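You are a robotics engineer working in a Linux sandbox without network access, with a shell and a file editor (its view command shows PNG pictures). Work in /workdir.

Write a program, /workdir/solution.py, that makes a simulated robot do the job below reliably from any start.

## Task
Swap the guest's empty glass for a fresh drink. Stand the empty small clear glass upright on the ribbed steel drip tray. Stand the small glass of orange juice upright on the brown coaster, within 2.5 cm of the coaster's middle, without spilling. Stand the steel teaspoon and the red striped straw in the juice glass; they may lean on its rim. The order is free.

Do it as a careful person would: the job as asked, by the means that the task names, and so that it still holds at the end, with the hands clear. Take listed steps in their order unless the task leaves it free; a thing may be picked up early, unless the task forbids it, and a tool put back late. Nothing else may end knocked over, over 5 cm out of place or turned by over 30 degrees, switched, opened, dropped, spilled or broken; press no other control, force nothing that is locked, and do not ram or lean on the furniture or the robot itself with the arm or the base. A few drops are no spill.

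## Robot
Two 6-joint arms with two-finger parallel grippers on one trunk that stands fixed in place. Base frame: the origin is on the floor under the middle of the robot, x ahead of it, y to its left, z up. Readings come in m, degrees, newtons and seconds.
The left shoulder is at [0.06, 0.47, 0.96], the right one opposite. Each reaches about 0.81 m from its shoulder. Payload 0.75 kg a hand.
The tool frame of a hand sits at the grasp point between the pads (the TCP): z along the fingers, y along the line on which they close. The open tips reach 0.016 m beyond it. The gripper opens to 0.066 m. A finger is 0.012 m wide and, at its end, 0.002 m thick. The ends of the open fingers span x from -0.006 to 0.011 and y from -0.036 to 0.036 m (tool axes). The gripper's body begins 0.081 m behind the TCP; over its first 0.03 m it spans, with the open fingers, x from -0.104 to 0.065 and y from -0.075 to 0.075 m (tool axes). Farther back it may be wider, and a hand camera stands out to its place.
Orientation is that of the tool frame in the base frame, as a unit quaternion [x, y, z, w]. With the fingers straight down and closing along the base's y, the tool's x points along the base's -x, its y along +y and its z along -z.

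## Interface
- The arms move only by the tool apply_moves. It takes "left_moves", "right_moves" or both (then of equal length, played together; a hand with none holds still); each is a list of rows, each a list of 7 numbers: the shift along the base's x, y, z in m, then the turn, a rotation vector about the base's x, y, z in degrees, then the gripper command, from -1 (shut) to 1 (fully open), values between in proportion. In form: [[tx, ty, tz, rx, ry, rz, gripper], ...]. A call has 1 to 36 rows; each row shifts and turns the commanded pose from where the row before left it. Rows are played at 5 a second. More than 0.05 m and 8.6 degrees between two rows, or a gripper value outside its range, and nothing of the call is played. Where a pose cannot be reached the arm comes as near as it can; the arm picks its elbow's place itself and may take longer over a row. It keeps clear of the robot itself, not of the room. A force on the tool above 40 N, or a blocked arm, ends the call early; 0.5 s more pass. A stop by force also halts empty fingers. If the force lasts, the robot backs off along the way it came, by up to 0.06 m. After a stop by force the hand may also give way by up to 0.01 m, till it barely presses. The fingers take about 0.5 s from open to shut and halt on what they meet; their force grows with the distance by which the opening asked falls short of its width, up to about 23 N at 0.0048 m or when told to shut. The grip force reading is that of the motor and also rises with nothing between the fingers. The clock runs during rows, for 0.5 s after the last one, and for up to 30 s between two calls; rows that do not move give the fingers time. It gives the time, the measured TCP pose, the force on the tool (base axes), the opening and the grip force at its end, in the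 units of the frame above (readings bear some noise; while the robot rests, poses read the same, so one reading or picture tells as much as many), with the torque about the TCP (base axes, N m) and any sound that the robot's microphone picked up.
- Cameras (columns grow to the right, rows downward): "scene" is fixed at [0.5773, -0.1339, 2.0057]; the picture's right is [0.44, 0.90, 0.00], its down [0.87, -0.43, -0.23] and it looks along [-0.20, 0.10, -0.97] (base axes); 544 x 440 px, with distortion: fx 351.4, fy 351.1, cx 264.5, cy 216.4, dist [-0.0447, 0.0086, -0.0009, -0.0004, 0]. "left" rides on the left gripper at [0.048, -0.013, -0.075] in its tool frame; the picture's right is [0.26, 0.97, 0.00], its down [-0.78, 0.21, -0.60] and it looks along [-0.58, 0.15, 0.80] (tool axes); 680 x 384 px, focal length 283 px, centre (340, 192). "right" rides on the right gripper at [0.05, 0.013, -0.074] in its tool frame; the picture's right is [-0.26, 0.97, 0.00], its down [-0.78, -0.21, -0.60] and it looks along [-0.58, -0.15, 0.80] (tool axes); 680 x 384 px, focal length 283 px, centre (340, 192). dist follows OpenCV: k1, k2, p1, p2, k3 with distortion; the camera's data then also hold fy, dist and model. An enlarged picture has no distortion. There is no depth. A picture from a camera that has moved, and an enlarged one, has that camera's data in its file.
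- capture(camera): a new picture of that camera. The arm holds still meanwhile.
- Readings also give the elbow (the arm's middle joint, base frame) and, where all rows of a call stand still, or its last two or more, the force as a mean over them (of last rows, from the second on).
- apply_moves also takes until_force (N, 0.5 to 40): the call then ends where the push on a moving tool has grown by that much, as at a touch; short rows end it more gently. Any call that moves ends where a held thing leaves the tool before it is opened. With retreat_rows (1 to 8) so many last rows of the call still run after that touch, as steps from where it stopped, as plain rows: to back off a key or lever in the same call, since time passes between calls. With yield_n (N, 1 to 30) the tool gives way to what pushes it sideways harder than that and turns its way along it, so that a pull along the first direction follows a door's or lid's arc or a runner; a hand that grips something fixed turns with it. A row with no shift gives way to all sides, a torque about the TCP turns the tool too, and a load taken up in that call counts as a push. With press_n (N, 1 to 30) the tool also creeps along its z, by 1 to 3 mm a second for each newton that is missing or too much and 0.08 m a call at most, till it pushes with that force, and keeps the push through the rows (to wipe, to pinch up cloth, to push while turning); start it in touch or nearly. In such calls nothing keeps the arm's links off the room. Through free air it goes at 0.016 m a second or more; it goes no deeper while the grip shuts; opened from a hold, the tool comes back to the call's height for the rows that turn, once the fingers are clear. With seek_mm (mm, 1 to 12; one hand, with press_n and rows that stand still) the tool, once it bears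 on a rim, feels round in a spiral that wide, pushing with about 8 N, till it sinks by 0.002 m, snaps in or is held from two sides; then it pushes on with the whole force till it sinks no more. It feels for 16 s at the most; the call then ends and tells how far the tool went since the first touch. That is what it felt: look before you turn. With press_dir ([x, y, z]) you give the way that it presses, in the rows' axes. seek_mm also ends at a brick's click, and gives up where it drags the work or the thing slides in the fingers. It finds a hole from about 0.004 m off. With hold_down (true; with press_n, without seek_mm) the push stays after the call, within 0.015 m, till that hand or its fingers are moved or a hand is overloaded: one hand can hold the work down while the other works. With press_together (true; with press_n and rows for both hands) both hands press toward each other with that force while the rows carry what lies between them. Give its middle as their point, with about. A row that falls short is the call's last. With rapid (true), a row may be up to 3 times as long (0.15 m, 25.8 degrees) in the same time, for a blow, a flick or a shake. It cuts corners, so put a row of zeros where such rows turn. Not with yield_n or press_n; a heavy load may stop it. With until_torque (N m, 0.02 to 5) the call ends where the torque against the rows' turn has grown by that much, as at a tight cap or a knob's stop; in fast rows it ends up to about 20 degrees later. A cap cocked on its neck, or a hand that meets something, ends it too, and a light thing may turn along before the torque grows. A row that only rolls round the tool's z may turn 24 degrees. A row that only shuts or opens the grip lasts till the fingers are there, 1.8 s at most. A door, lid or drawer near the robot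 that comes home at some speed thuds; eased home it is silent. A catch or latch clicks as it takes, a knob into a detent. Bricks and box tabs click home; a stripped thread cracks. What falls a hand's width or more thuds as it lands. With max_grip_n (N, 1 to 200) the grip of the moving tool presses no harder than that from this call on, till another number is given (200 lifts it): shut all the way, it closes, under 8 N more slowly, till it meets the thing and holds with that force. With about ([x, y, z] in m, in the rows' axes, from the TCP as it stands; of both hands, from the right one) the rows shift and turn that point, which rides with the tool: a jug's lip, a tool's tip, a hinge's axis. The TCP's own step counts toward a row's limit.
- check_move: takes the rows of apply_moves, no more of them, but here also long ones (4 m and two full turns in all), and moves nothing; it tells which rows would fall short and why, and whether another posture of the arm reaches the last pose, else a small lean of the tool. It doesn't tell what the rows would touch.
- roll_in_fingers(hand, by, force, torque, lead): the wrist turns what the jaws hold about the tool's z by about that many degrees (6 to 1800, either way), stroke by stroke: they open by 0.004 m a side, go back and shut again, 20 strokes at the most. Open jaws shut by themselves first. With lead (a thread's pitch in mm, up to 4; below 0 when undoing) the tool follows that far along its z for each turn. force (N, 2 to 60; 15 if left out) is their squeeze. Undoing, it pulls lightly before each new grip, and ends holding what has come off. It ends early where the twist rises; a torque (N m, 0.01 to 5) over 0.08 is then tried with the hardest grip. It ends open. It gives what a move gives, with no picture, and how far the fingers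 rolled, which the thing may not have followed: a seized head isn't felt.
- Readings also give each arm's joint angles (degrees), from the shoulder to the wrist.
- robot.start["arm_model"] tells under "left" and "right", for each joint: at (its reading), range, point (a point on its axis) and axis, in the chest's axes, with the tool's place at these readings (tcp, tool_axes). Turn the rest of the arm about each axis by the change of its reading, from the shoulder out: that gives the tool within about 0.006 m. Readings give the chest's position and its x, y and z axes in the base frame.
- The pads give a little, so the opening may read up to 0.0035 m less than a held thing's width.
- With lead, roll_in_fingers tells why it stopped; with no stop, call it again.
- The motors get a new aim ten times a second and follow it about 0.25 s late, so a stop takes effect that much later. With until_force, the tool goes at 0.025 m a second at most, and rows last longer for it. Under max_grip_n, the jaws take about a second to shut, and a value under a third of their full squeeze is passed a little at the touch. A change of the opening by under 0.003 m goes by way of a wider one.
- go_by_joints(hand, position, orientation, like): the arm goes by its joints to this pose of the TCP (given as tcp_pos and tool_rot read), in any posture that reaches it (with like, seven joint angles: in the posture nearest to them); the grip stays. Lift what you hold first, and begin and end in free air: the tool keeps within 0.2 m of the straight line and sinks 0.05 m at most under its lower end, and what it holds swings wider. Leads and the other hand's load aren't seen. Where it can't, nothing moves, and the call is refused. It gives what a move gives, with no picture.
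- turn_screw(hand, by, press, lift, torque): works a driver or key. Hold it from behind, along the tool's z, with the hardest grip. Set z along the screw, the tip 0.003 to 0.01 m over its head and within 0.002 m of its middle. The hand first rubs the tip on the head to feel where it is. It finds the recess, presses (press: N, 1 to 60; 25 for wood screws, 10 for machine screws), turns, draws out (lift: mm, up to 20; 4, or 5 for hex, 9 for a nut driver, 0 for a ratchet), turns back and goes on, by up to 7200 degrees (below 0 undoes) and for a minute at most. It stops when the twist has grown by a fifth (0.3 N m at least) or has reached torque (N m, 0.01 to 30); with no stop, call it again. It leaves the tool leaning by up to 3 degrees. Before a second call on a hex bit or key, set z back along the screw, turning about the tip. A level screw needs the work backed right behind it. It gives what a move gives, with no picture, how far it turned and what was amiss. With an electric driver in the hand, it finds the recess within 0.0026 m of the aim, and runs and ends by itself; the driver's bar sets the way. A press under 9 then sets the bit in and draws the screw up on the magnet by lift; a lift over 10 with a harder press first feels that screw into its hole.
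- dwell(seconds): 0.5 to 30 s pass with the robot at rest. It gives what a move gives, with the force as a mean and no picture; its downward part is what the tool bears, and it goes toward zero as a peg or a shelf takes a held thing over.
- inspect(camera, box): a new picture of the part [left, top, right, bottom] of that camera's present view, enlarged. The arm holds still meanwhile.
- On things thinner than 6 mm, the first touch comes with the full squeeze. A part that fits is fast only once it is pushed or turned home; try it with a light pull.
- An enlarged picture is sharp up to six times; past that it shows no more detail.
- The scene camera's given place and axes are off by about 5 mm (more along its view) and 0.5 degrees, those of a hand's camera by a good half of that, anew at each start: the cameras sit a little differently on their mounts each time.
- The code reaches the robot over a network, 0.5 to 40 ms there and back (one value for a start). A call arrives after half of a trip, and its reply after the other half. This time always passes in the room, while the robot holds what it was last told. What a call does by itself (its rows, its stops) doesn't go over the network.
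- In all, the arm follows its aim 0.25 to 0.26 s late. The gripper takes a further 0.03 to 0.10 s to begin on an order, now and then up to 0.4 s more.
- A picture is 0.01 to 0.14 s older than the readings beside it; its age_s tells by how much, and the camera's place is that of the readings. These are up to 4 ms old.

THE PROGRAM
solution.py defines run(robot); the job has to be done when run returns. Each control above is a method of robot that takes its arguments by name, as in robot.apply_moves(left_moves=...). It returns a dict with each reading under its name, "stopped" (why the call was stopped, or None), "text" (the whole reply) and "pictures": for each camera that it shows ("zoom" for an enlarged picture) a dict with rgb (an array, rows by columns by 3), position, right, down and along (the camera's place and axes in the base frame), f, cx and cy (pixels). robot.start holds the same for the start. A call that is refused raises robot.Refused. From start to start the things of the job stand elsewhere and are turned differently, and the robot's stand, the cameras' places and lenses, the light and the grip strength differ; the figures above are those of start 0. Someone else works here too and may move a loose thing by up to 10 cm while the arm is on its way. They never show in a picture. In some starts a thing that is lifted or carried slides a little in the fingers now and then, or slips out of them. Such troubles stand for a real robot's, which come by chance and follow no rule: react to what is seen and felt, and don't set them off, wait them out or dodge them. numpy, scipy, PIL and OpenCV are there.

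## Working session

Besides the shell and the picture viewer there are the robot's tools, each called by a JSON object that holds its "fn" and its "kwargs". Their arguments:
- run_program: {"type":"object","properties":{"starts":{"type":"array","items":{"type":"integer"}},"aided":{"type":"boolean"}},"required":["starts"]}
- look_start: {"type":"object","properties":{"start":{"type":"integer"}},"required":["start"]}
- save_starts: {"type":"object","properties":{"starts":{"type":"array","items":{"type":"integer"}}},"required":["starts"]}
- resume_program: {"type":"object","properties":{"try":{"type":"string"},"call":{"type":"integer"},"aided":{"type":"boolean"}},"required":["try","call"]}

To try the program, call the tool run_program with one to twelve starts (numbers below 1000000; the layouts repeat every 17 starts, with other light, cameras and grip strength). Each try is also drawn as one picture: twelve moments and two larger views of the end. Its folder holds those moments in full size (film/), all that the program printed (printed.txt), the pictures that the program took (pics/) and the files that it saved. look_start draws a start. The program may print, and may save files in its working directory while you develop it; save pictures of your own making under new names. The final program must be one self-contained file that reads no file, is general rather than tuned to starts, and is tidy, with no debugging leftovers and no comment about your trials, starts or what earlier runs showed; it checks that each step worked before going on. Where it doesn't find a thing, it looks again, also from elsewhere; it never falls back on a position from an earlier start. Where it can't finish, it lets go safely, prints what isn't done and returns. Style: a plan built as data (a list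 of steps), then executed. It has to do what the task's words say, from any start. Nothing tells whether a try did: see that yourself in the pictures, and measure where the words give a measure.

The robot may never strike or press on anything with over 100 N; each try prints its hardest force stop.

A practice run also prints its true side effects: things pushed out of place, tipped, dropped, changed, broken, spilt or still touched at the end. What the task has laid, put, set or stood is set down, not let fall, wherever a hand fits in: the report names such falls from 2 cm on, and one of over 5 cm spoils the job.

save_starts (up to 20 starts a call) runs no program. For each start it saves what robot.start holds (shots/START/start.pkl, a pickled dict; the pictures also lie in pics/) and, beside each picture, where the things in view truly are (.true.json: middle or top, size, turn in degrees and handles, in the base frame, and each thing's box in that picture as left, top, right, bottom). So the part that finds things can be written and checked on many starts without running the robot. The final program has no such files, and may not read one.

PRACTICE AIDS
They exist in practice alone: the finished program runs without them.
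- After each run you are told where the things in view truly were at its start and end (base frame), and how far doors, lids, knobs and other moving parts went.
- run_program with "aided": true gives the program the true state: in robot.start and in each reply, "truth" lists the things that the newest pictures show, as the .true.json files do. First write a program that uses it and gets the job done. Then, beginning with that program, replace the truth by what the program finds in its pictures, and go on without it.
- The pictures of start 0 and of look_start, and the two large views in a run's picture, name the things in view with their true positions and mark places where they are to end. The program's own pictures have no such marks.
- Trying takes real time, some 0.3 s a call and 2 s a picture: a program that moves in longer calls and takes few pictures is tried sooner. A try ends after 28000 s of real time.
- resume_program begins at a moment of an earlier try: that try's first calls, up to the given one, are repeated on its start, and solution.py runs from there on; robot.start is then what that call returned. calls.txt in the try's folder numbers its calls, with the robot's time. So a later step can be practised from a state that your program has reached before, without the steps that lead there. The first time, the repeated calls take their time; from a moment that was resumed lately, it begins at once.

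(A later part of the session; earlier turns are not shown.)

```bash
cd /workdir; cat src/c_plan.py; cat dev/log.py dev/harness.py; ls runs; cat n.sh
```

```text
# ---------------------------------------------------------------- planning

BITE = 0.009
GLASS_OPENING, ROD_OPENING = 0.046, 0.030
CARRY_HEIGHT = 0.028
GRIP_FROM_FOOT = {"spoon": 0.096, "straw": 0.160}
LEAN = {"spoon": rad(20), "straw": rad(27)}


def rim_pose(foot, facing, side, tilt):
    """The pinch on a glass's rim, to the left (side 1) or right (-1) of the way the hand faces."""
    rot = about_z(facing) @ turn([-side * WALL_SLOPE, 0, 0]) @ about_y(np.pi - tilt)
    rim = foot + GLASS_HEIGHT * UP + side * (RIM_RADIUS - 0.001) * heading(facing + np.pi / 2)
    return Pose(rim, rot).backed(-BITE)


def over_glass(grasp):
    return grasp.backed(BITE + FINGERTIP - 0.028 / grasp.rot[2, 2])


def lookout(arm, foot, facing, tilt, obstacles):
    """A pose over the glass from which the hand camera sees its whole rim."""
    pose = Pose(foot + GLASS_HEIGHT * UP, about_z(facing) @ about_y(np.pi - min(tilt, rad(20)))).backed(0.035)
    poses = [arm.raised(pose, rise) for rise in np.arange(0.012, 0.14, 0.015)]
    return next((pose for pose in poses if clearance(pose, hand_boxes(FULL_OPENING), obstacles) > 0.02), poses[-1])


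def crowding(poses, boxes, points, least=0.008, ample=0.035):
    """A cost for coming near the points; infinite where the hand would not pass."""
    room = min(clearance(pose, boxes, points) for pose in poses)
    return np.inf if room < least else 3 * max(0.0, 1 - room / ample) ** 2


@dataclass
class GlassMove:
    cost: float
    arm: Arm
    side: int
    tilt: float
    facing_from: float
    facing_to: float
    goal: np.ndarray


def pinches(arms, foot, obstacles):
    """For each arm, side and tilt: the cost of pinching a glass that stands there, and the way to face it."""
    boxes, found = hand_boxes(GLASS_OPENING), {}
    for arm, side, tilt in product(arms, (1, -1), rad([10, 20, 28, 36, 44])):
        best = np.inf, 0.0
        for swivel in rad([0, 20, -20, 45, -45, 70, -70]):
            facing = arm.bearing(foot) + swivel
            grasp = rim_pose(foot, facing, side, tilt)
            poses = grasp, grasp.shifted(CARRY_HEIGHT * UP), over_glass(grasp)
            cost = arm.strain(*poses) + 0.5 * abs(swivel) + 1.5 * tilt ** 2 + 0.5 * arm.failed_grips[side, tilt]
            if cost < best[0]:
                best = min(best, (cost + crowding(poses, boxes, obstacles), facing))
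        found[arm, side, tilt] = best
    return found


def plan_glass_move(arms, start, goal, obstacles, spots):
    """The easiest move that takes a glass to the goal, or to a spot from which another move does."""
    def move(first, second, end):
        return min((GlassMove(first[way][0] + second[way][0], *way, first[way][1], second[way][1], end) for way in first),
                   key=lambda option: option.cost)

    at_start, at_goal = pinches(arms, start, obstacles), pinches(arms, goal, obstacles)
    best = move(at_start, at_goal, goal)
    if best.cost > 3:
        for spot in sorted(spots, key=lambda spot: abs(spot.pos[1]) + spot.pos[0])[:12]:
            at_spot = pinches(arms, spot.pos, obstacles)
            first = move(at_start, at_spot, spot.pos)
            first.cost += move(at_spot, at_goal, goal).cost + 1
            best = min(best, first, key=lambda option: option.cost)
    return best


def carry_poses(grasp, final, held_foot, obstacles):
    """Poses that take a held glass low over the counter, round what stands in its way."""
    start, goal = grasp.to_base(held_foot), final.to_base(held_foot)
    swivel = turn_vector(final.rot @ grasp.rot.T)[2]
    tall = obstacles[obstacles[:, 2] > COUNTER + 0.02]
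    sideways = heading(angle_of(goal - start) + np.pi / 2)
    boxes, routes = hand_boxes(0.0), []
    for bulge, hop in [(b, 0) for b in (0, 0.03, -0.03, 0.06, -0.06, 0.1, -0.1, 0.14, -0.14)] + [(0, 0.09)]:
        if bulge * sideways[0] < -0.035:
            continue
        poses, room = [], 0.1
        for t in eased(int((apart(start, goal) + abs(bulge) + 2 * hop + 0.1 * abs(swivel)) / 0.016) + 2):
            foot = at_height(start + t * (goal - start), goal[2] + CARRY_HEIGHT)
            foot += np.sin(np.pi * t) * bulge * sideways + min(1, 3 * np.sin(np.pi * t)) * hop * UP
            poses.append(grasp.turned(about_z(t * swivel), start).shifted(foot - start))
            room = min(room, clearance(poses[-1], boxes, tall), gap(Thing("glass", foot).points(), tall))
        routes.append((30 * max(0, 0.03 - room) + abs(bulge) + 5 * hop, poses))
    return min(routes, key=lambda route: route[0])[1]


@dataclass(frozen=True)
class RodGrip:
    """How a lying rod is taken: the fingers point towards its foot by pitch, and lean sideways by roll."""
    arm: Arm
    name: str
    reverse: bool
    flip: bool
    pitch: float
    roll: float
    from_foot: float

    def ends(self, rod):
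        """The rod's foot and top."""
        half = heading(rod.yaw + np.pi * self.reverse) * LENGTH[self.name] / 2
        middle = rod.pos + AXIS_HEIGHT[self.name] * UP
        return np.array([middle + half, middle - half])

    def pose(self, rod):
        """The hand with its fingertips on the counter, either side of the rod."""
        foot, top = self.ends(rod)
        rot = (about_z(angle_of(foot - top)) @ turn([self.roll, 0, 0])
               @ about_y(np.pi - self.pitch) @ about_z(np.pi * self.flip))
        pose = Pose(foot + (top - foot) * self.from_foot / LENGTH[self.name], rot).backed(FINGERTIP - 0.003)
        tip = FINGERTIP * rot[2, 2] - 0.006 * abs(rot[2, 0]) - 0.004 * abs(rot[2, 1])
        return Pose(at_height(pose.pos, rod.pos[2] - tip), rot)

    def held(self, rod):
        """The rod's foot and top in the tool frame."""
        return self.pose(rod).to_tool(self.ends(rod))

    def hover(self, rod):
        """The hand over the rod, far enough along it for the hand camera to see both its ends."""
        pose = self.pose(rod).backed(0.035).shifted(0.008 * UP)
        eye, sight, way = pose.to_base(HAND_CAMERA), pose.rot @ about_y(rad(-11)) @ UP, heading(angle_of(pose.rot[:, 0]))
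        seen_from = eye + sight * (rod.pos[2] - eye[2]) / sight[2]
        return pose.shifted(max(0.0, ((self.ends(rod) - seen_from) @ way).max()) * way)

    def cost(self, rod, obstacles):
        poses = self.pose(rod), self.hover(rod)
        cost = self.arm.strain(*poses) + 50 * self.roll ** 2 + 1.5 * self.pitch ** 2 + 0.5 * self.flip
        if lowest(poses[0], hand_boxes(0.0)[:, :4]) < rod.pos[2] + 0.012:
            return np.inf
        if np.isfinite(cost):
            cost += 2 * (abs(self.pitch) > rad(40)) + 0.3 * self.arm.failed_grips[self]
            cost += crowding(poses, hand_boxes(ROD_OPENING), obstacles, least=0.002, ample=0.015)
            cost += crowding(poses[1:], hand_boxes(FULL_OPENING), obstacles)
        return cost


def rod_grips(arms, rod, obstacles, places, most_roll=21):
    """For each way in which the rod can lie in a hand, the cheapest grip and its cost."""
    found = []
    for arm, reverse, flip, pitch, from_foot in product(
            arms, (False, True) if rod.name == "straw" else (False,), (False, True),
            rad([-45, -35, -25, -15, 0, 10, 20, 30, 45]), places):
        grips = [RodGrip(arm, rod.name, reverse, flip, pitch, roll, from_foot) for roll in rad(span(most_roll, 7))]
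        cost, grip = min(((grip.cost(rod, obstacles), grip) for grip in grips), key=lambda pair: pair[0])
        if np.isfinite(cost):
            found.append((cost, grip))
    return sorted(found, key=lambda pair: pair[0])


def leaning_turn(name, held, towards, spin):
    """The hand's orientation at which the held rod leans in that direction, spun so far about itself."""
    down = -np.cos(LEAN[name]) * UP - np.sin(LEAN[name]) * heading(towards)
    own = (held[0] - held[1]) / np.linalg.norm(held[0] - held[1])
    axis = np.cross(own, down)
    return turn(spin * down) @ turn(axis / np.linalg.norm(axis) * np.arccos(np.clip(own @ down, -1, 1)))


def insertion_poses(rot, held, glass):
    """The hand, turned so, with the held rod's foot over the glass, and with it on the glass's floor."""
    foot, top = held @ rot.T @ turn(glass.tilt)
    aside = at_height(foot - top, 0.0) / (top - foot)[2] * (GLASS_HEIGHT - GLASS_FLOOR) / 3
    return [Pose(glass.pos + place - foot, rot)
            for place in ((GLASS_HEIGHT + 0.022) * UP, (GLASS_FLOOR + 0.008) * UP + aside)]


def plan_insertion(arm, name, held, glass, obstacles, neighbour):
    """The cost of the best way to set the held rod into the glass, and the hand's orientation in it.

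    neighbour is the direction in which another rod leans there already, or None.
    """
    if apart(arm.shoulder, glass.pos) > WRIST_REACH + HAND:
        return np.inf, None
    options = []
    for towards, spin in product(rad(np.arange(0, 360, 20)), rad(np.arange(0, 360, 15))):
        poses = insertion_poses(leaning_turn(name, held, towards, spin), held, glass)
        cost = arm.strain(*poses) + 1.5 * (1 + poses[0].rot[2, 2]) ** 2
        if neighbour is not None:
            cost += 1.5 * (abs(wrap(towards - neighbour)) - rad(70)) ** 2
        if np.isfinite(cost):
            options.append((cost, poses))
    boxes, best = hand_boxes(0.024), (np.inf, None)
    for cost, poses in sorted(options, key=lambda option: option[0]):
        if cost >= best[0]:
            break
        if lowest(poses[1], boxes) > COUNTER + 0.025:
            cost += crowding(poses + [poses[1].backed(0.03)], boxes, obstacles, least=0.004, ample=0.018)
            if cost < best[0]:
                best = cost, poses[0].rot
    return best


def plan_rod(arms, rod, glass, obstacles, neighbour):
    """The cost, the grip and the hand's last orientation with which the rod goes into the glass most easily."""
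    best = np.inf, None, None
    for cost, grip in rod_grips(arms, rod, obstacles, [GRIP_FROM_FOOT[rod.name]]):
        if cost < best[0] and grip.pitch >= 0 and not grip.flip:
            later, rot = plan_insertion(grip.arm, rod.name, grip.held(rod), glass, obstacles, neighbour)
            if cost + later < best[0]:
                best = cost + later, grip, rot
    return best


def plan_relay(arms, rod, glass, obstacles, neighbour, spots):
    """A grip, and a place to lay the rod from where it is easily taken to the glass."""
    along = LENGTH[rod.name] * np.array([0.55, 0.68, 0.42, 0.85])
    firsts = rod_grips(arms, rod, obstacles, along[:2]) or rod_grips(arms, rod, obstacles, along, most_roll=35)
    seconds = []
    for arm, pitch in product(arms, rad([10, 20, 30])):
        grip = RodGrip(arm, rod.name, False, False, pitch, 0.0, GRIP_FROM_FOOT[rod.name])
        seconds.append((min(plan_insertion(arm, rod.name, grip.held(rod), glass, obstacles, neighbour)[0], 8.0), grip))
    places = []
    for spot in spots:
        cost = min(later + grip.cost(spot, obstacles) for later, grip in seconds)
        if np.isfinite(cost):
            cost += 3 * max(0.0, 1 - gap(spot.points(), obstacles) / 0.06) + 2 * apart(spot.pos, rod.pos)
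            places.append((cost, spot))
    best = np.inf, None, None
    for cost, spot in sorted(places, key=lambda pair: pair[0]):
        for first, grip in firsts[:16]:
            if cost + first < best[0]:
                laid = replace(spot, yaw=spot.yaw + np.pi * grip.reverse)
                total = cost + first + 0.5 * grip.cost(laid, obstacles)
                if total < best[0]:
                    best = total, grip, laid
    return best
def _plain(t): return dict(name=t.name,pos=t.pos.copy(),yaw=t.yaw,standing=t.standing,score=t.score,tilt=t.tilt)
_close=Job.close_up
def close_up(s,thing,reach=.03):
    f=_close(s,thing,reach); tag(kind='close',thing=_plain(thing),found=_plain(f),things={n:_plain(t) for n,t in s.things.items()}); return f
Job.close_up=close_up
_hand=Eyes.hand
def hand(s,arm,points):
    p=_hand(s,arm,points); _REC[0].log[-1][1]['_arm']=(arm.side,arm.pose.pos,arm.pose.rot,arm.width); return p
Eyes.hand=hand
_byh=Eyes.by_hand
def byh(s,arm,t,reach,height=.005,coaster=None):
    f=_byh(s,arm,t,reach,height,coaster); tag(coaster=coaster,kind='near' if height<.004 else 'rod' if t.name in LENGTH else 'glass',thing=_plain(t),found=_plain(f),reach=reach); return f
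Eyes.by_hand=byh
import pickle as _pickle
_NM={'steel drip tray':'tray','coaster':'coaster','teaspoon':'spoon','paper straw':'straw'}
class _Rec:
    def __init__(s,robot): s.r=robot; s.start=robot.start; s.log=[('start',{},robot.start)]; s.Refused=robot.Refused; s.last=robot.start
    def __getattr__(s,n):
        def f(**k):
            r=getattr(s.r,n)(**k); s.log.append((n,k,r)); s.last=r
            if 'time' in r: s.t=r['time']; s.reading=r
            return r
        return f
    t=0; reading=None
_REC=[None]
def _truth(r,prev={}):
    o={}; gl=[]
    for t in r.get('truth',[]):
        if 'centre' in t:
            if t['name']=='small glass': gl.append(t)
            elif t['name'] in _NM: o[_NM[t['name']]]=t
    if len(gl)==2: o['empty'],o['juice']=gl
    return o
def note(text,arm=None,name=None,held=None):
    R=_REC[0]; import re; text=re.sub(r'np.float64|array|name=|standing=False, |, tilt=0.0','',re.sub(r'(\.\d{3})\d+',r'\1',text)); import time; s=f'[{len(R.log)-1} {R.t:.0f}s c{time.process_time():.0f}] {text}'
    if arm is not None:
        s+=f' tcp {arm.pose.pos.round(3).tolist()} miss {((arm.pose.pos-arm.forward(arm.aim).pos)*1e3).round().astype(int).tolist()} w {arm.width*1e3:.1f}'
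    t=_truth(R.last).get(name)
    if t:
        s+=f' | true {t["centre"]} yaw {t["yaw"]} tilt {t["tilt"]} z {t["foot_top_z"]}'
    if held is not None:
        e=arm.pose.to_base(held); d=e[0]-e[1]
        s+=f' | mine {e.mean(0).round(3).tolist()} yaw {np.degrees(angle_of(d)):.0f} el {np.degrees(np.arcsin(-d[2]/np.linalg.norm(d))):.0f} footz {e[0][2]:.3f}'
    open('notes.txt','a').write(s+'\n')
def tag(**k): _REC[0].log[-1][1]['_tag']=k
_run=run
def run(robot):
    _REC[0]=_Rec(robot)
    try: _run(_REC[0])
    finally:
        for n,k,r in _REC[0].log:
            for p in r.get('pictures',{}).values():
                p['png']=cv2.imencode('.png',p['rgb'])[1]; p['rgb']=None
        _pickle.dump(_REC[0].log,open('log.pkl','wb'))
002_start15
003_start15
004_start15
004_start3
004_start40
005_start15
006_start17
006_start18
006_start19
006_start20
006_start21
006_start22
006_start23
006_start24
006_start25
006_start26
006_start27
006_start28
007_start17
007_start18
007_start19
007_start20
007_start21
007_start22
007_start23
007_start24
007_start25
007_start26
007_start27
007_start28
008_start29
008_start30
008_start31
009_start32
009_start33
009_start34
009_start35
009_start36
009_start37
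009_start38
009_start39
009_start41
009_start42
009_start44
009_start45
010_start46
010_start47
010_start48
010_start49
010_start50
010_start51
010_start52
010_start53
010_start54
010_start55
010_start56
010_start61
011_start33
011_start50
011_start51
011_start54
011_start56
011_start61
012_start62
012_start63
012_start64
012_start65
012_start66
012_start67
012_start68
012_start69
012_start70
012_start71
012_start72
012_start78
013_start73
013_start74
013_start75
013_start76
013_start77
013_start78
013_start79
013_start80
013_start81
013_start82
013_start83
013_start95
014_start100
014_start101
014_start102
014_start103
014_start104
014_start105
014_start106
014_start112
014_start96
014_start97
014_start98
014_start99
015_start107
015_start108
015_start109
015_start110
015_start111
015_start113
015_start114
015_start115
015_start116
015_start117
015_start118
015_start98
#!/bin/bash
# n.sh run start [grep args]
sed "s/Thing//; s/pos=//; s/yaw=(0.0), //; s/, tilt=(0.0)//; s/stopped in row//" runs/$1_start$2/notes.txt | cut -c1-${W:-230}
```

```bash
cd /workdir; cat src/b_vision.py
```

```text
# ---------------------------------------------------------------- seeing

UNSEEN_FIT = 0.2


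def project(picture, points):
    rays = points - picture["position"]
    depth = np.maximum(rays @ picture["along"], 0.004)
    return np.stack([picture["cx"] + picture["f"] * (rays @ picture["right"]) / depth,
                     picture["cy"] + picture["f"] * (rays @ picture["down"]) / depth], axis=-1)


def ramp(value, low, high):
    return np.clip((value - low) / (high - low), 0, 1)


def geometric_mean(scores):
    return np.prod(scores, axis=0) ** (1 / len(scores))


def span(reach, step):
    return step * np.arange(-round(reach / step), round(reach / step) + 1)


def unhidden(picture, hidden):
    """1 for the pixels that lie outside the outlines of all these sets of points, else 0."""
    clear = np.ones(picture["rgb"].shape[:2], np.float32)
    for corners in hidden:
        cv2.fillConvexPoly(clear, cv2.convexHull(project(picture, corners).astype(np.int32)), 0)
    return clear


class View:
    """Layers that tell how well each cell of a picture fits a colour, or hold the doubled angle of an edge in it.

    Edges that run along the ribs' direction, if one is given, are levelled out.
    """

    def __init__(self, rgb, seen, cell, ribs=None):
        self.cell, self.seen = cell, cv2.erode(seen, np.ones((5, 5)), borderValue=0)
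        self.rgb = self.blur(rgb.astype(np.float32), 0.0004)
        self.layers = {name: layer * self.seen for name, layer in {**self.colours(), **self.edges(ribs)}.items()}

    def blur(self, layer, width):
        return cv2.GaussianBlur(layer, (0, 0), width / self.cell)

    def colours(self):
        r, g, b = np.moveaxis(self.rgb, 2, 0) + 4
        green, blue = g / r, b / r
        glare = 0.2 * ramp(r, 245, 258)
        orange = ramp(blue - glare, 0.32, 0.18) * ramp(green, 0.33, 0.42) * ramp(r, 25, 45)
        cork = ramp(blue, 0.2, 0.35) * ramp(blue, 0.95, 0.8) * ramp(green, 0.9, 0.82) * ramp(green, 0.45, 0.55)
        spot = cv2.getStructuringElement(cv2.MORPH_ELLIPSE, (2 * round(0.004 / self.cell) + 1,) * 2)
        red_spots = cv2.morphologyEx(np.log((r + 8) / (g + 8)), cv2.MORPH_TOPHAT, spot)
        stripes = np.minimum(1, 3 * self.blur(ramp(red_spots, 0.12, 0.3), 0.0015))
        bands = red_spots / (cv2.dilate(red_spots, spot) + 0.05)
        return {"orange": orange, "cork": cork, "stripes": stripes, "bands": bands}

    def slopes(self, layer):
        return np.array([cv2.Scharr(layer, -1, *order, scale=0.001 / 32 / self.cell) for order in ((0, 1), (1, 0))])

    def slopes_on_ribs(self, layer, ribs):
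        """The slopes that the ribs do not explain, taken from the ribs' flat tops rather than their jagged edges."""
        plain = np.median([cv2.warpAffine(layer, np.array([[1, 0, y], [0, 1, x]]), layer.shape[:2],
                                          borderMode=cv2.BORDER_REPLICATE)
                           for x, y, _ in np.outer(span(0.009, 0.003), heading(ribs)) / self.cell], axis=0)
        return self.slopes(layer - plain) / (0.55 + 55 * self.blur((self.slopes(plain) ** 2).sum(axis=0), 0.0005))

    def edges(self, ribs):
        bright = np.log(self.rgb + 15)
        dx, dy = self.slopes(bright) if ribs is None else self.slopes_on_ribs(bright, ribs)
        along, across, power = (self.blur(part.sum(axis=2), 0.0008)
                                for part in (dx * dx - dy * dy, 2 * dx * dy, dx * dx + dy * dy))
        noise = 1.5 * np.median(power[self.seen > 0]) if self.seen.any() else 0.0
        around = 0.5 * (power + self.blur(power, 0.003)) + noise
        glitter = self.blur(np.sqrt(power), 0.0015)
        return {"edge": (along + 1j * across) / (around + 0.001), "glitter": glitter / (glitter + 0.15)}

    def compare(self, earlier):
        """Add a layer for what has changed since an earlier view of the same place."""
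        change = np.log((self.rgb + 15) / (earlier.rgb + 15))
        change = abs(change - np.median(change[self.seen > 0], axis=0)).max(axis=2)
        self.layers["new"] = self.seen * ramp(self.blur(change, 0.001), 0.08, 0.2)


class TopView(View):
    """A picture redrawn as if taken from above, true to scale at the height of its centre."""

    def __init__(self, picture, centre, half, cell, hidden=(), ribs=None):
        self.eye, self.centre, self.middle = np.array(picture["position"]), centre, int(half / cell)
        x, y = np.mgrid[-self.middle:self.middle + 1, -self.middle:self.middle + 1] * cell
        pixels = project(picture, centre + np.dstack([x, y, 0 * x])).astype(np.float32)
        super().__init__(cv2.remap(picture["rgb"], pixels, None, cv2.INTER_LINEAR, borderMode=cv2.BORDER_REPLICATE),
                         cv2.remap(unhidden(picture, hidden), pixels, None, cv2.INTER_NEAREST), cell, ribs)

    def spread(self, heights):
        """How much larger things at these heights are drawn."""
        return (self.eye[2] - self.centre[2]) / np.maximum(self.eye[2] - heights, 0.01)

    def flatten(self, points):
        return self.eye + (points - self.eye) * self.spread(points[..., 2:])

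    def match(self, part, pose, shifts):
        """How well a part of a shape fits at the pose, shifted by each pair of the shifts along x and y."""
        points, weights, layer = pose.to_base(part.points), part.weights, self.layers[part.layer]
        if part.tangents is not None:
            ways = self.flatten(pose.to_base(part.points + 0.01 * part.tangents)) - self.flatten(points)
            weights = -weights * np.exp(-2j * np.arctan2(ways[:, 1], ways[:, 0]))
        cells = (self.flatten(points) - self.centre)[:, :2, None] + self.spread(points[:, 2, None, None]) * shifts
        cells = np.clip(np.rint(cells / self.cell).astype(np.int32) + self.middle, 0, 2 * self.middle)
        cells = cells[:, 0, :, None] * len(layer) + cells[:, 1, None, :]
        found = np.tensordot(weights.astype(layer.dtype), layer.take(cells), 1).real
        wanted = part.weights.clip(0).astype(np.float32)
        unseen = wanted.sum() - np.tensordot(wanted, self.seen.take(cells), 1)
        return np.maximum((found + UNSEEN_FIT * unseen) / wanted.sum(), 0.01)

    def fit(self, thing, shape, shifts, yaws):
        """The thing shifted and turned to where its shape fits best."""
        best = replace(thing, score=0.0)
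        for yaw in thing.yaw + yaws:
            scores = geometric_mean([self.match(part, Pose(thing.pos, about_z(yaw)), shifts) for part in shape])
            row, column = np.unravel_index(scores.argmax(), scores.shape)
            if scores[row, column] > best.score:
                best = replace(thing, pos=thing.pos + [shifts[row], shifts[column], 0], yaw=wrap(yaw),
                               score=float(scores[row, column]))
        return best

    def locate(self, thing, shape, reach):
        """The thing where its shape fits best, within so much of its place and turned any way."""
        turning = np.pi if thing.standing else SYMMETRY.get(thing.name, 0.0) / 2
        rough = self.fit(thing, shape, span(reach, 0.002 if reach < 0.1 else 0.003), span(turning, rad(4)))
        return self.fit(rough, shape, span(0.004, 0.001), span(min(turning, rad(3)), rad(1)))


class NearView(View):
    """A hand's picture as it is, of a thing so near that its shape changes with every shift.

    A guess is six numbers: a shift along the thing's own axes, a tilt of the view about the TCP, and a yaw of the thing.
    """

    def __init__(self, picture, centre, tcp, hidden):
        self.picture, self.tcp = picture, tcp
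        super().__init__(picture["rgb"], unhidden(picture, hidden),
                         np.linalg.norm(centre - picture["position"]) / picture["f"])

    def match(self, part, pose, guesses):
        """How well a part of a shape fits at the pose, changed by each of the guesses."""
        tilts, yaws = (turn(guesses[:, 3:] * axes).transpose(0, 2, 1) for axes in ([1, 1, 0], [0, 0, 1]))

        def pixels(points):
            placed = pose.to_base((points + guesses[:, None, :3]) @ yaws)
            return project(self.picture, (placed - self.tcp) @ tilts + self.tcp)

        places, weights = pixels(part.points), part.weights
        if part.tangents is not None:
            ways = (pixels(part.points + 0.002 * part.tangents) - places) @ [1j, 1]
            weights = -weights * ways.conj() / ways
        columns, rows = np.rint(places).astype(int).clip(0, np.array(self.seen.shape[::-1]) - 1).T
        wanted = part.weights.clip(0)
        found = weights * self.layers[part.layer][rows, columns].T
        found = found.real.sum(axis=1) if part.wave is None else abs(found @ part.wave)
        return np.maximum((found + UNSEEN_FIT * wanted @ (1 - self.seen[rows, columns])) / wanted.sum(), 0.01)

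    def locate(self, thing, shape, spread):
        """The thing where its shape fits best: many guesses, of which the better ones are varied less and less."""
        dice, steps = np.random.default_rng(0), 0.2 * np.minimum(spread, [0.006] * 3 + [1] * 3)
        guesses = spread * dice.standard_normal((10000, 6))
        for keep in (400, 300, 200, 150, 100, 80, 60, 50, 40, 30, 30, 1):
            scores = geometric_mean([self.match(part, thing.pose, guesses) for part in shape])
            best = np.argsort(-scores * (1 - 0.01 * ((guesses / spread) ** 2).sum(axis=1)))[:keep]
            kept = guesses[best]
            one, other = dice.choice(kept, (2, 4, keep))
            guesses = np.vstack([kept, *(kept + (one - other) * dice.random((4, keep, 1))),
                                 *(kept + steps * dice.standard_normal((5, keep, 6)) ** 3)])
        shift, tilt, yaw = kept[0, :3], (*kept[0, 3:5], 0.0), thing.yaw + kept[0, 5]
        return replace(thing, pos=thing.pos + about_z(yaw) @ shift, yaw=yaw, tilt=tilt, score=float(scores[best[0]]))


@dataclass
class Part:
    """Points of a shape at which a layer is to be found, or (weight below 0) not to be.

    With tangents, edges are to run that way. With a wave, the layer is to rise and fall with it, in any phase.
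    """
    layer: str
    points: np.ndarray
    weights: np.ndarray
    tangents: np.ndarray = None
    wave: np.ndarray = None


def patch(layer, inside, outside):
    weights = np.r_[np.full(len(inside), 1 / len(inside)), np.full(len(outside), -0.7 / len(outside))]
    return Part(layer, np.vstack([inside, outside]), weights)


def outline(layer, curves, weights=None):
    counts = [len(curve) for curve in curves]
    return Part(layer, np.vstack(curves), np.repeat(weights or [1.0] * len(curves), counts),
                np.vstack([np.gradient(curve, axis=0) for curve in curves]))


def mirrored(curve):
    return [curve, curve * [1, -1, 1]]


def spoon_shape():
    x = np.linspace(-0.064, 0.018, 15)
    side = np.c_[x, np.interp(x, [-0.04, 0.018], [0.004, 0.002]),
                 np.interp(x, [-0.064, -0.045, 0.0], [0.002, 0.004, 0.012])]
    end = circle(np.array([-0.0655, 0.0, 0.002]), 0.004, 12)[4:9]
    beyond = np.linspace([-0.075, 0.004, 0.002], [-0.085, 0.004, 0.002], 3)
    middle, radii = np.array([0.0475, 0.0, 0.008]), np.array([0.0222, 0.014, 0.0])
    normals = circle(0 * UP, 1.0, 28)[np.r_[-13:14]] * radii
    bowl = normals * radii / np.linalg.norm(normals, axis=1, keepdims=True)
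    hollow = np.vstack([circle(0 * UP, 0.55, 10), circle(0 * UP, 0.2, 4)]) * radii
    around = circle(0 * UP, 1.0, 16)[np.r_[-6:7]] * (radii + 0.008)
    return [outline("edge", [*mirrored(side[3:]), *mirrored(side[:3]), end, *mirrored(beyond)], [1, 1, 2, 2, 2, -2, -2]),
            outline("edge", [middle + bowl]), patch("glitter", middle + hollow, middle + around)]


def upside_down(shape):
    return [replace(part, points=0.016 * UP + part.points * [1, 1, -1],
                    tangents=None if part.tangents is None else part.tangents * [1, 1, -1]) for part in shape]


def straw_shape():
    axis = np.linspace([-0.096, 0, 0.003], [0.096, 0, 0.003], 33)
    beyond = np.linspace([0.102, 0, 0.003], [0.116, 0, 0.003], 6)
    return [patch("stripes", axis, np.vstack([beyond, beyond * [-1, 1, 1], *mirrored(axis[::3] + [0, 0.01, 0])]))]


def straw_from_near():
    """The straw's evenly spaced bands, which tell how far off it is and how it slopes, and where its sides end."""
    turns = (np.arange(4 * STRAW_BANDS) + 0.5) / 4
    back = np.outer(turns / STRAW_BANDS - 0.5, [LENGTH["straw"], 0, 0]) + 0.006 * UP
    sides = [side * [end, 1, 1] for first, last in ((0.08, 0.098), (0.101, 0.119)) for end in (1, -1)
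             for side in mirrored(np.linspace([first, 0.003, 0.003], [last, 0.003, 0.003], 7))]
    return [Part("bands", back, np.ones(len(turns)), wave=np.pi * np.exp(2j * np.pi * turns)),
            outline("edge", sides, [1] * 4 + [-0.7] * 4)]


def tray_shape():
    (a, b), z = TRAY_SIZE / 2, TRAY_HEIGHT
    ribs = [np.linspace([x, 0.014 - b, z], [x, b - 0.014, z], 4) for x in np.linspace(0.008 - a, a - 0.008, 15)]
    return [outline("edge", ribs), outline("edge", mirrored(np.linspace([-a, b - 0.003, z], [a, b - 0.003, z], 12)))]


def coaster_shape():
    top = COASTER_HEIGHT * UP
    return [patch("cork", circle(top, COASTER_RADIUS - 0.005, 32), circle(top, COASTER_RADIUS + 0.005, 32)),
            outline("edge", [circle(top, COASTER_RADIUS, 48)])]


def juice_shape():
    top = JUICE_LEVEL * UP
    inside = np.vstack([circle(top, 0.9 * JUICE_RADIUS, 20), circle(top, 0.55 * JUICE_RADIUS, 8)])
    return [patch("orange", inside, circle(top, JUICE_RADIUS + 0.005, 20)),
            outline("edge", [circle(top, JUICE_RADIUS, 40)])]


def glass_shape(sight, foot_weight):
    """The rim, the foot, and the flanks as they stand out to an eye that lies so far from the foot."""
    above_apex = sight[2] * np.tan(WALL_SLOPE) + FOOT_RADIUS
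    aside = np.arccos(min(1.0, above_apex / np.hypot(sight[0], sight[1])))
    flanks = [np.linspace(FOOT_RADIUS * way, RIM_RADIUS * way + GLASS_HEIGHT * UP, 2 + int(10 * aside))
              for way in (heading(angle_of(sight) + aside), heading(angle_of(sight) - aside))]
    return [outline("edge", [circle(GLASS_HEIGHT * UP, RIM_RADIUS - 0.0005, 56), *flanks,
                             circle(0.004 * UP, FOOT_RADIUS - 0.001, 20)], [1, 1, 1, foot_weight])]


def juice_from_aside(sight):
    """The juice's surface, of which only the far edge stands out against something that is not orange."""
    far = circle(0 * UP, 1.0, 32)[np.r_[-8:9]] @ about_z(angle_of(-sight)).T
    top = JUICE_LEVEL * UP
    return [patch("orange", np.vstack([top + (JUICE_RADIUS - 0.003) * far, circle(top, 0.55 * JUICE_RADIUS, 8)]),
                  top + (JUICE_RADIUS + 0.004) * far)]


def leaning_shape(name, foot):
    """What a rod adds to the picture of the juice: from where it comes out, all along it, and up to its top."""
    length = LENGTH[name]
    lower, shaft, top, beyond = (leaning_axis(*stretch, 10, foot) for stretch in (
        (0.048, 0.07), (0.07, length), (length - 0.03, length), (length + 0.02, length + 0.05)))
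    aside = np.array([0, 0.012, 0])
    return [patch("new", lower, np.vstack(mirrored(lower + aside))), patch("new", shaft, np.vstack(mirrored(shaft + aside))),
            patch("new", top, np.vstack([*mirrored(top + aside), beyond]))]


SHAPES = {"juice": juice_shape, "coaster": coaster_shape, "tray": tray_shape, "spoon": spoon_shape, "straw": straw_shape}
SYMMETRY = {"spoon": rad(360), "straw": rad(180), "tray": rad(180)}
LEVEL = {"tray": TRAY_HEIGHT, "coaster": COASTER_HEIGHT, "juice": JUICE_LEVEL, "empty": GLASS_HEIGHT, **AXIS_HEIGHT}
EXTENT = {"tray": 0.13, "coaster": 0.06, "juice": 0.06, "empty": 0.07, "straw": 0.12, "spoon": 0.09}
LEAST_SCORE = {"tray": 0.55, "coaster": 0.55, "juice": 0.45, "empty": 0.35, "straw": 0.6, "spoon": 0.44}
LEAST_EMPTY_ON = {"coaster": 0.24, "tray": 0.21}
LEAST_BY_HAND = {"juice": 0.42, "empty": 0.42, "straw": 0.55, "spoon": 0.48}
LEAST_LEANING = 0.62


class Eyes:
    """Takes enlarged pictures, and finds things in them."""

    def __init__(self, robot, arms):
        self.robot = robot
        self.first_pose = {arm.side: arm.pose for arm in arms}

    def enlarge(self, camera, points):
        """A picture of the part of the camera's view that would have shown the points at the start."""
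        whole = self.robot.start["pictures"][camera]
        size = np.array(whole["rgb"].shape[1::-1])
        pixels = project(whole, points).clip(0, size)
        low, high = pixels.min(axis=0), pixels.max(axis=0)
        half = size / 2 * max(((high - low) / size).max(), 1 / 8)
        middle = np.clip((low + high) / 2, half, size - half)
        box = [round(value) for value in np.r_[middle - half, middle + half]]
        return self.robot.inspect(camera=camera, box=box)["pictures"]["zoom"]

    def scene(self, centre, radius):
        return self.enlarge("scene", circle(centre, radius, 12))

    def hand(self, arm, points):
        return self.enlarge(arm.side, self.first_pose[arm.side].to_base(arm.pose.to_tool(points)))

    @staticmethod
    def behind(arm, body=False):
        """The corners of the boxes that the fingers fill, or the whole hand."""
        low, high = hand_boxes(arm.width)[:, 0 if body else 4:]
        return [arm.pose.to_base(np.array(list(product(*zip(a, b))))) for a, b in zip(low, high)]

    @staticmethod
    def spot(picture, thing, reach, hidden=(), ribs=None):
        """The thing's best place within reach of where it is supposed, turned any way."""
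        view = TopView(picture, thing.pos + LEVEL[thing.name] * UP, reach + EXTENT[thing.name],
                       0.0007 if reach < 0.1 else 0.001, hidden, ribs)
        shape = SHAPES[thing.name]() if thing.name in SHAPES else glass_shape(view.eye - thing.pos, 2)
        return view.locate(thing, shape, reach)

    def glass_from_above(self, glass):
        return self.scene(glass.pos + GLASS_HEIGHT * UP, 0.13)

    def leaning(self, name, glass, before):
        """The rod as it leans in the glass, told from a picture taken before it was put in; or None."""
        view, earlier = (TopView(picture, glass.pos + JUICE_LEVEL * UP, 0.17, 0.0008)
                         for picture in (self.glass_from_above(glass), before))
        view.compare(earlier)
        fits = (view.locate(Thing(name, glass.pos, standing=True), leaning_shape(name, foot), 0.008)
                for foot in (-0.022, -0.011, 0.0, 0.011))
        return next((replace(rod, pos=glass.pos) for rod in fits if rod.score > LEAST_LEANING), None)

    def by_hand(self, arm, thing, reach, height=0.005, coaster=None):
        """The thing as this hand's camera sees it, about so far from its supposed place and height.

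        coaster is the way from the thing to a coaster under it, whose edge must not be taken for a rim.
        """
        picture = self.hand(arm, np.vstack([circle(point, 0.028, 8) for point in thing.points()]))
        sight = picture["position"] - thing.pos
        shapes = {"empty": [glass_shape(sight, 1)], "juice": [glass_shape(sight, 1) + juice_from_aside(sight)],
                  "spoon": [spoon_shape(), upside_down(spoon_shape())],
                  "straw": [straw_shape() + straw_from_near()]}[thing.name]
        if coaster is not None:
            shapes[0].append(outline("edge", [circle(at_height(coaster, 0.0), COASTER_RADIUS, 48)]))
        spread = np.array([reach / 2, reach / 2, height, *rad([3, 3, 5 if thing.name in LENGTH else 0.1])])
        view = NearView(picture, thing.pos + LEVEL[thing.name] * UP, arm.pose.pos, self.behind(arm))
        return max((view.locate(thing, shape, spread) for shape in shapes), key=lambda seen: seen.score)
```

```bash
cd /workdir; W=220 ./n.sh 015 108 | sed -n 1,60p; cat runs/015_start108/printed.txt | head -40; ls runs/015_start108
```

```text
[15 7s c10] look ('tray', ([0.48 , 0.346, 0.9  ]), yaw=(1.151), score=1.444, tilt=(0.0, 0.0, 0.0)) | true [0.487, 0.337, 0.905] yaw -114.0 tilt 0 z [0.9, 0.911]
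[16 7s c11] look ('coaster', ([0.45 , 0.094, 0.9  ]), score=2.072, tilt=(0.0, 0.0, 0.0)) | true [0.46, 0.093, 0.903] yaw -90.0 tilt 0 z [0.9, 0.906]
[17 7s c12] look ('juice', ([ 0.407, -0.062,  0.9  ]), score=1.930, tilt=(0.0, 0.0, 0.0)) | true [0.416, -0.064, 0.943] yaw -106.0 tilt 0 z [0.9, 0.985]
[20 7s c13] look ('empty', ([0.45 , 0.093, 0.906]), score=1.832, tilt=(0.0, 0.0, 0.0)) | true [0.46, 0.093, 0.949] yaw -90.0 tilt 0 z [0.906, 0.991]
[21 7s c19] look ('straw', ([ 0.501, -0.325,  0.9  ]), yaw=(0.401), score=1.423, tilt=(0.0, 0.0, 0.0)) | true [0.511, -0.33, 0.903] yaw 24.0 tilt 0 z [0.9, 0.906]
[22 7s c34] look ('spoon', ([ 0.506, -0.192,  0.9  ]), yaw=(0.593), score=1.782, tilt=(0.0, 0.0, 0.0)) | true [0.517, -0.194, 0.907] yaw 34.0 tilt 0 z [0.9, 0.914]
[22 7s c35] glass empty left side 1 tilt 10 cost 0.3
[24 46s c37] hand ('empty', ([0.461 , 0.099, 0.910 ]), yaw=(-0.000), score=0.535, tilt=((-0.002), (0.040), 0.0)) tcp [0.443, 0.097, 1.029] miss [-1, 2, -8] w 65.8 | true [0.46, 0.093, 0.949] yaw -90.0 tilt 0 z [0.906, 0.
[26 49s c39] hand ('empty', ([0.463, 0.100, 0.908]), yaw=(-7.946e-05), score=0.579, tilt=((0.010), (0.032), 0.0)) tcp [0.452, 0.105, 1.04] miss [-1, -1, -2] w 65.8 | true [0.46, 0.093, 0.949] yaw -90.0 tilt 0 z [0.906, 0
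[29 55s c39] before shut tcp [0.48, 0.133, 0.986] miss [0, 0, 1] w 45.9 | true [0.46, 0.093, 0.949] yaw -90.0 tilt 0 z [0.906, 0.991]
[30 56s c39] shut tcp [0.479, 0.132, 0.987] miss [-1, -1, 2] w 4.0 | true [0.46, 0.097, 0.949] yaw -93.0 tilt 2 z [0.905, 0.993]
[31 58s c39] lifted tcp [0.482, 0.139, 1.01] miss [1, -2, -8] w 3.9 | true [0.462, 0.105, 0.972] yaw -93.0 tilt 1 z [0.929, 1.015]
[32 59s c39] under way tcp [0.484, 0.177, 1.017] miss [-1, 1, -1] w 3.9 | true [0.466, 0.143, 0.979] yaw -92.0 tilt 1 z [0.936, 1.023]
[33 60s c39] under way tcp [0.492, 0.24, 1.022] miss [1, -2, 3] w 3.9 | true [0.476, 0.205, 0.984] yaw -90.0 tilt 1 z [0.94, 1.027]
[34 62s c39] under way tcp [0.496, 0.314, 1.018] miss [-2, 0, 0] w 3.9 | true [0.482, 0.279, 0.98] yaw -88.0 tilt 1 z [0.937, 1.024]
[35 63s c39] under way tcp [0.504, 0.37, 1.019] miss [1, 0, 1] w 3.9 | true [0.491, 0.335, 0.982] yaw -86.0 tilt 1 z [0.938, 1.025]
[36 64s c39] under way tcp [0.506, 0.388, 1.019] miss [0, 0, 1] w 3.9 | true [0.493, 0.353, 0.981] yaw -86.0 tilt 1 z [0.937, 1.024]
[36 64s c39] carried tcp [0.506, 0.388, 1.019] miss [0, 0, 1] w 3.9 | true [0.493, 0.353, 0.981] yaw -86.0 tilt 1 z [0.937, 1.024]
[45 71s c39] open tcp [0.506, 0.388, 0.992] miss [0, 0, 0] w 39.6 | true [0.493, 0.354, 0.954] yaw -85.0 tilt 0 z [0.911, 0.996]
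[48 75s c39] look ('tray', ([0.481, 0.346, 0.9  ]), yaw=(1.151), score=1.297, tilt=(0.0, 0.0, 0.0)) | true [0.487, 0.337, 0.905] yaw -114.0 tilt 0 z [0.9, 0.911]
[49 75s c39] look ('coaster', ([0.45 , 0.095, 0.9  ]), score=2.139, tilt=(0.0, 0.0, 0.0)) | true [0.46, 0.093, 0.903] yaw -90.0 tilt 0 z [0.9, 0.906]
[50 75s c39] look ('juice', ([ 0.407, -0.062,  0.9  ]), score=1.928, tilt=(0.0, 0.0, 0.0)) | true [0.416, -0.064, 0.943] yaw -106.0 tilt 0 z [0.9, 0.985]
[51 75s c40] look ('empty', ([0.483, 0.353, 0.911]), score=2.811, tilt=(0.0, 0.0, 0.0)) | true [0.493, 0.354, 0.954] yaw -85.0 tilt 0 z [0.911, 0.996]
[52 75s c40] look ('straw', ([ 0.499, -0.327,  0.9  ]), yaw=(0.401), score=1.423, tilt=(0.0, 0.0, 0.0)) | true [0.511, -0.33, 0.903] yaw 24.0 tilt 0 z [0.9, 0.906]
[53 75s c40] look ('spoon', ([ 0.506, -0.192,  0.9  ]), yaw=(0.593), score=1.786, tilt=(0.0, 0.0, 0.0)) | true [0.517, -0.194, 0.907] yaw 34.0 tilt 0 z [0.9, 0.914]
[53 75s c41] glass juice left side 1 tilt 36 cost 1.4
[55 83s c43] hand ('juice', ([ 0.422, -0.056,  0.903]), yaw=(-0.000), score=0.698, tilt=((0.036), (0.039), 0.0)) tcp [0.385, -0.006, 1.021] miss [-2, 1, -9] w 65.7 | true [0.416, -0.064, 0.943] yaw -106.0 tilt 0 z [0.9, 
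[58 90s c43] before shut tcp [0.449, -0.03, 0.982] miss [1, 1, 1] w 45.7 | true [0.416, -0.064, 0.943] yaw -106.0 tilt 0 z [0.9, 0.985]
[59 92s c43] shut tcp [0.449, -0.03, 0.982] miss [1, 1, 1] w 4.0 | true [0.423, -0.063, 0.945] yaw -98.0 tilt 5 z [0.898, 0.992]
[60 93s c43] lifted tcp [0.451, -0.024, 1.001] miss [0, -1, -13] w 4.0 | true [0.424, -0.056, 0.964] yaw -98.0 tilt 5 z [0.917, 1.012]
[61 95s c43] under way tcp [0.462, 0.014, 1.013] miss [0, 0, -2] w 4.0 | true [0.436, -0.018, 0.976] yaw -99.0 tilt 5 z [0.929, 1.023]
[62 96s c43] under way tcp [0.482, 0.078, 1.017] miss [1, -1, 3] w 4.0 | true [0.455, 0.047, 0.981] yaw -103.0 tilt 5 z [0.934, 1.029]
[63 97s c43] under way tcp [0.495, 0.122, 1.018] miss [1, -1, 3] w 10.3 | true [0.489, 0.108, 0.957] yaw -95.0 tilt 28 z [0.894, 1.02]
[63 97s c43] carried tcp [0.495, 0.122, 1.018] miss [1, -1, 3] w 10.3 | true [0.489, 0.108, 0.957] yaw -95.0 tilt 28 z [0.894, 1.02]
[65 99s c43] TROUBLE the left arm stopped:  2 (left hand): the held thing left the tool; the commanded pose is now the measured one | true [0.04, -0.567, 0.039] yaw 23.0 tilt 89 z [-0.016, 0.093]
[68 105s c44] look ('tray', ([0.483, 0.345, 0.9  ]), yaw=(1.169), score=1.316, tilt=(0.0, 0.0, 0.0)) | true [0.487, 0.337, 0.905] yaw -114.0 tilt 0 z [0.9, 0.911]
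[69 105s c44] look ('coaster', ([0.45 , 0.095, 0.9  ]), score=1.884, tilt=(0.0, 0.0, 0.0)) | true [0.46, 0.093, 0.903] yaw -90.0 tilt 0 z [0.9, 0.906]
[86 105s c45] look None | true [-0.281, -0.052, 0.034] yaw -3.0 tilt 84 z [-0.019, 0.087]
[87 105s c45] look ('empty', ([0.484, 0.353, 0.911]), score=2.649, tilt=(0.0, 0.0, 0.0)) | true [0.493, 0.354, 0.954] yaw -85.0 tilt 0 z [0.911, 0.996]
[88 105s c45] look ('straw', ([ 0.501, -0.325,  0.9  ]), yaw=(0.401), score=1.426, tilt=(0.0, 0.0, 0.0)) | true [0.511, -0.33, 0.903] yaw 24.0 tilt 0 z [0.9, 0.906]
[89 105s c46] look ('spoon', ([ 0.506, -0.192,  0.9  ]), yaw=(0.593), score=1.774, tilt=(0.0, 0.0, 0.0)) | true [0.517, -0.194, 0.907] yaw 34.0 tilt 0 z [0.9, 0.914]
[103 130s c47] sweep ('juice', ([ 0.510, -0.163,  0.9       ]), score=0.557, tilt=(0.0, 0.0, 0.0)) | true [-0.281, -0.052, 0.034] yaw -3.0 tilt 84 z [-0.019, 0.087]
[103 130s c47] TROUBLE the hand cameras do not show the juice | true [-0.281, -0.052, 0.034] yaw -3.0 tilt 84 z [-0.019, 0.087]
[104 130s c47] look ('tray', ([0.484, 0.344, 0.9  ]), yaw=(1.151), score=1.323, tilt=(0.0, 0.0, 0.0)) | true [0.487, 0.337, 0.905] yaw -114.0 tilt 0 z [0.9, 0.911]
[105 130s c47] look ('coaster', ([0.45 , 0.095, 0.9  ]), score=1.884, tilt=(0.0, 0.0, 0.0)) | true [0.46, 0.093, 0.903] yaw -90.0 tilt 0 z [0.9, 0.906]
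[122 130s c48] look None | true [-0.281, -0.052, 0.034] yaw -3.0 tilt 84 z [-0.019, 0.087]
[123 130s c49] look ('empty', ([0.484, 0.353, 0.911]), score=2.537, tilt=(0.0, 0.0, 0.0)) | true [0.493, 0.354, 0.954] yaw -85.0 tilt 0 z [0.911, 0.996]
[124 130s c49] look ('straw', ([ 0.499, -0.327,  0.9  ]), yaw=(0.401), score=1.419, tilt=(0.0, 0.0, 0.0)) | true [0.511, -0.33, 0.903] yaw 24.0 tilt 0 z [0.9, 0.906]
[125 130s c49] look ('spoon', ([ 0.506, -0.192,  0.9  ]), yaw=(0.593), score=1.776, tilt=(0.0, 0.0, 0.0)) | true [0.517, -0.194, 0.907] yaw 34.0 tilt 0 z [0.9, 0.914]
[139 156s c50] sweep ('juice', ([0.445, 0.239, 0.9       ]), score=0.559, tilt=(0.0, 0.0, 0.0)) | true [-0.281, -0.052, 0.034] yaw -3.0 tilt 84 z [-0.019, 0.087]
[139 156s c50] TROUBLE the hand cameras do not show the juice | true [-0.281, -0.052, 0.034] yaw -3.0 tilt 84 z [-0.019, 0.087]
[140 156s c51] look ('tray', ([0.483, 0.344, 0.9  ]), yaw=(1.169), score=1.364, tilt=(0.0, 0.0, 0.0)) | true [0.487, 0.337, 0.905] yaw -114.0 tilt 0 z [0.9, 0.911]
[141 156s c51] look ('coaster', ([0.45 , 0.095, 0.9  ]), score=1.884, tilt=(0.0, 0.0, 0.0)) | true [0.46, 0.093, 0.903] yaw -90.0 tilt 0 z [0.9, 0.906]
[158 156s c53] look None | true [-0.281, -0.052, 0.034] yaw -3.0 tilt 84 z [-0.019, 0.087]
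[159 156s c53] look ('empty', ([0.484, 0.353, 0.911]), score=2.562, tilt=(0.0, 0.0, 0.0)) | true [0.493, 0.354, 0.954] yaw -85.0 tilt 0 z [0.911, 0.996]
[160 156s c53] look ('straw', ([ 0.501, -0.325,  0.9  ]), yaw=(0.401), score=1.425, tilt=(0.0, 0.0, 0.0)) | true [0.511, -0.33, 0.903] yaw 24.0 tilt 0 z [0.9, 0.906]
[161 156s c53] look ('spoon', ([ 0.506, -0.192,  0.9  ]), yaw=(0.593), score=1.779, tilt=(0.0, 0.0, 0.0)) | true [0.517, -0.194, 0.907] yaw 34.0 tilt 0 z [0.9, 0.914]
[161 156s c53] TROUBLE the juice is nowhere to be seen | true [-0.281, -0.052, 0.034] yaw -3.0 tilt 84 z [-0.019, 0.087]
[161 156s c53] TROUBLE the juice is nowhere to be seen | true [0.517, -0.194, 0.907] yaw 34.0 tilt 0 z [0.9, 0.914]
[161 156s c53] TROUBLE the juice is nowhere to be seen | true [0.511, -0.33, 0.903] yaw 24.0 tilt 0 z [0.9, 0.906]
stand the juice on the coaster: the left arm stopped: stopped in row 2 (left hand): the held thing left the tool; the commanded pose is now the measured one
stand the juice on the coaster: the hand cameras do not show the juice
stand the juice on the coaster: the hand cameras do not show the juice
stand the juice on the coaster: the juice is nowhere to be seen
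stand the teaspoon in the juice: the juice is nowhere to be seen
stand the straw in the juice: the juice is nowhere to be seen
not done: stand the juice on the coaster
not done: stand the teaspoon in the juice
not done: stand the straw in the juice
calls.txt
film
film.png
log.pkl
notes.txt
pics
printed.txt
solution.py
```

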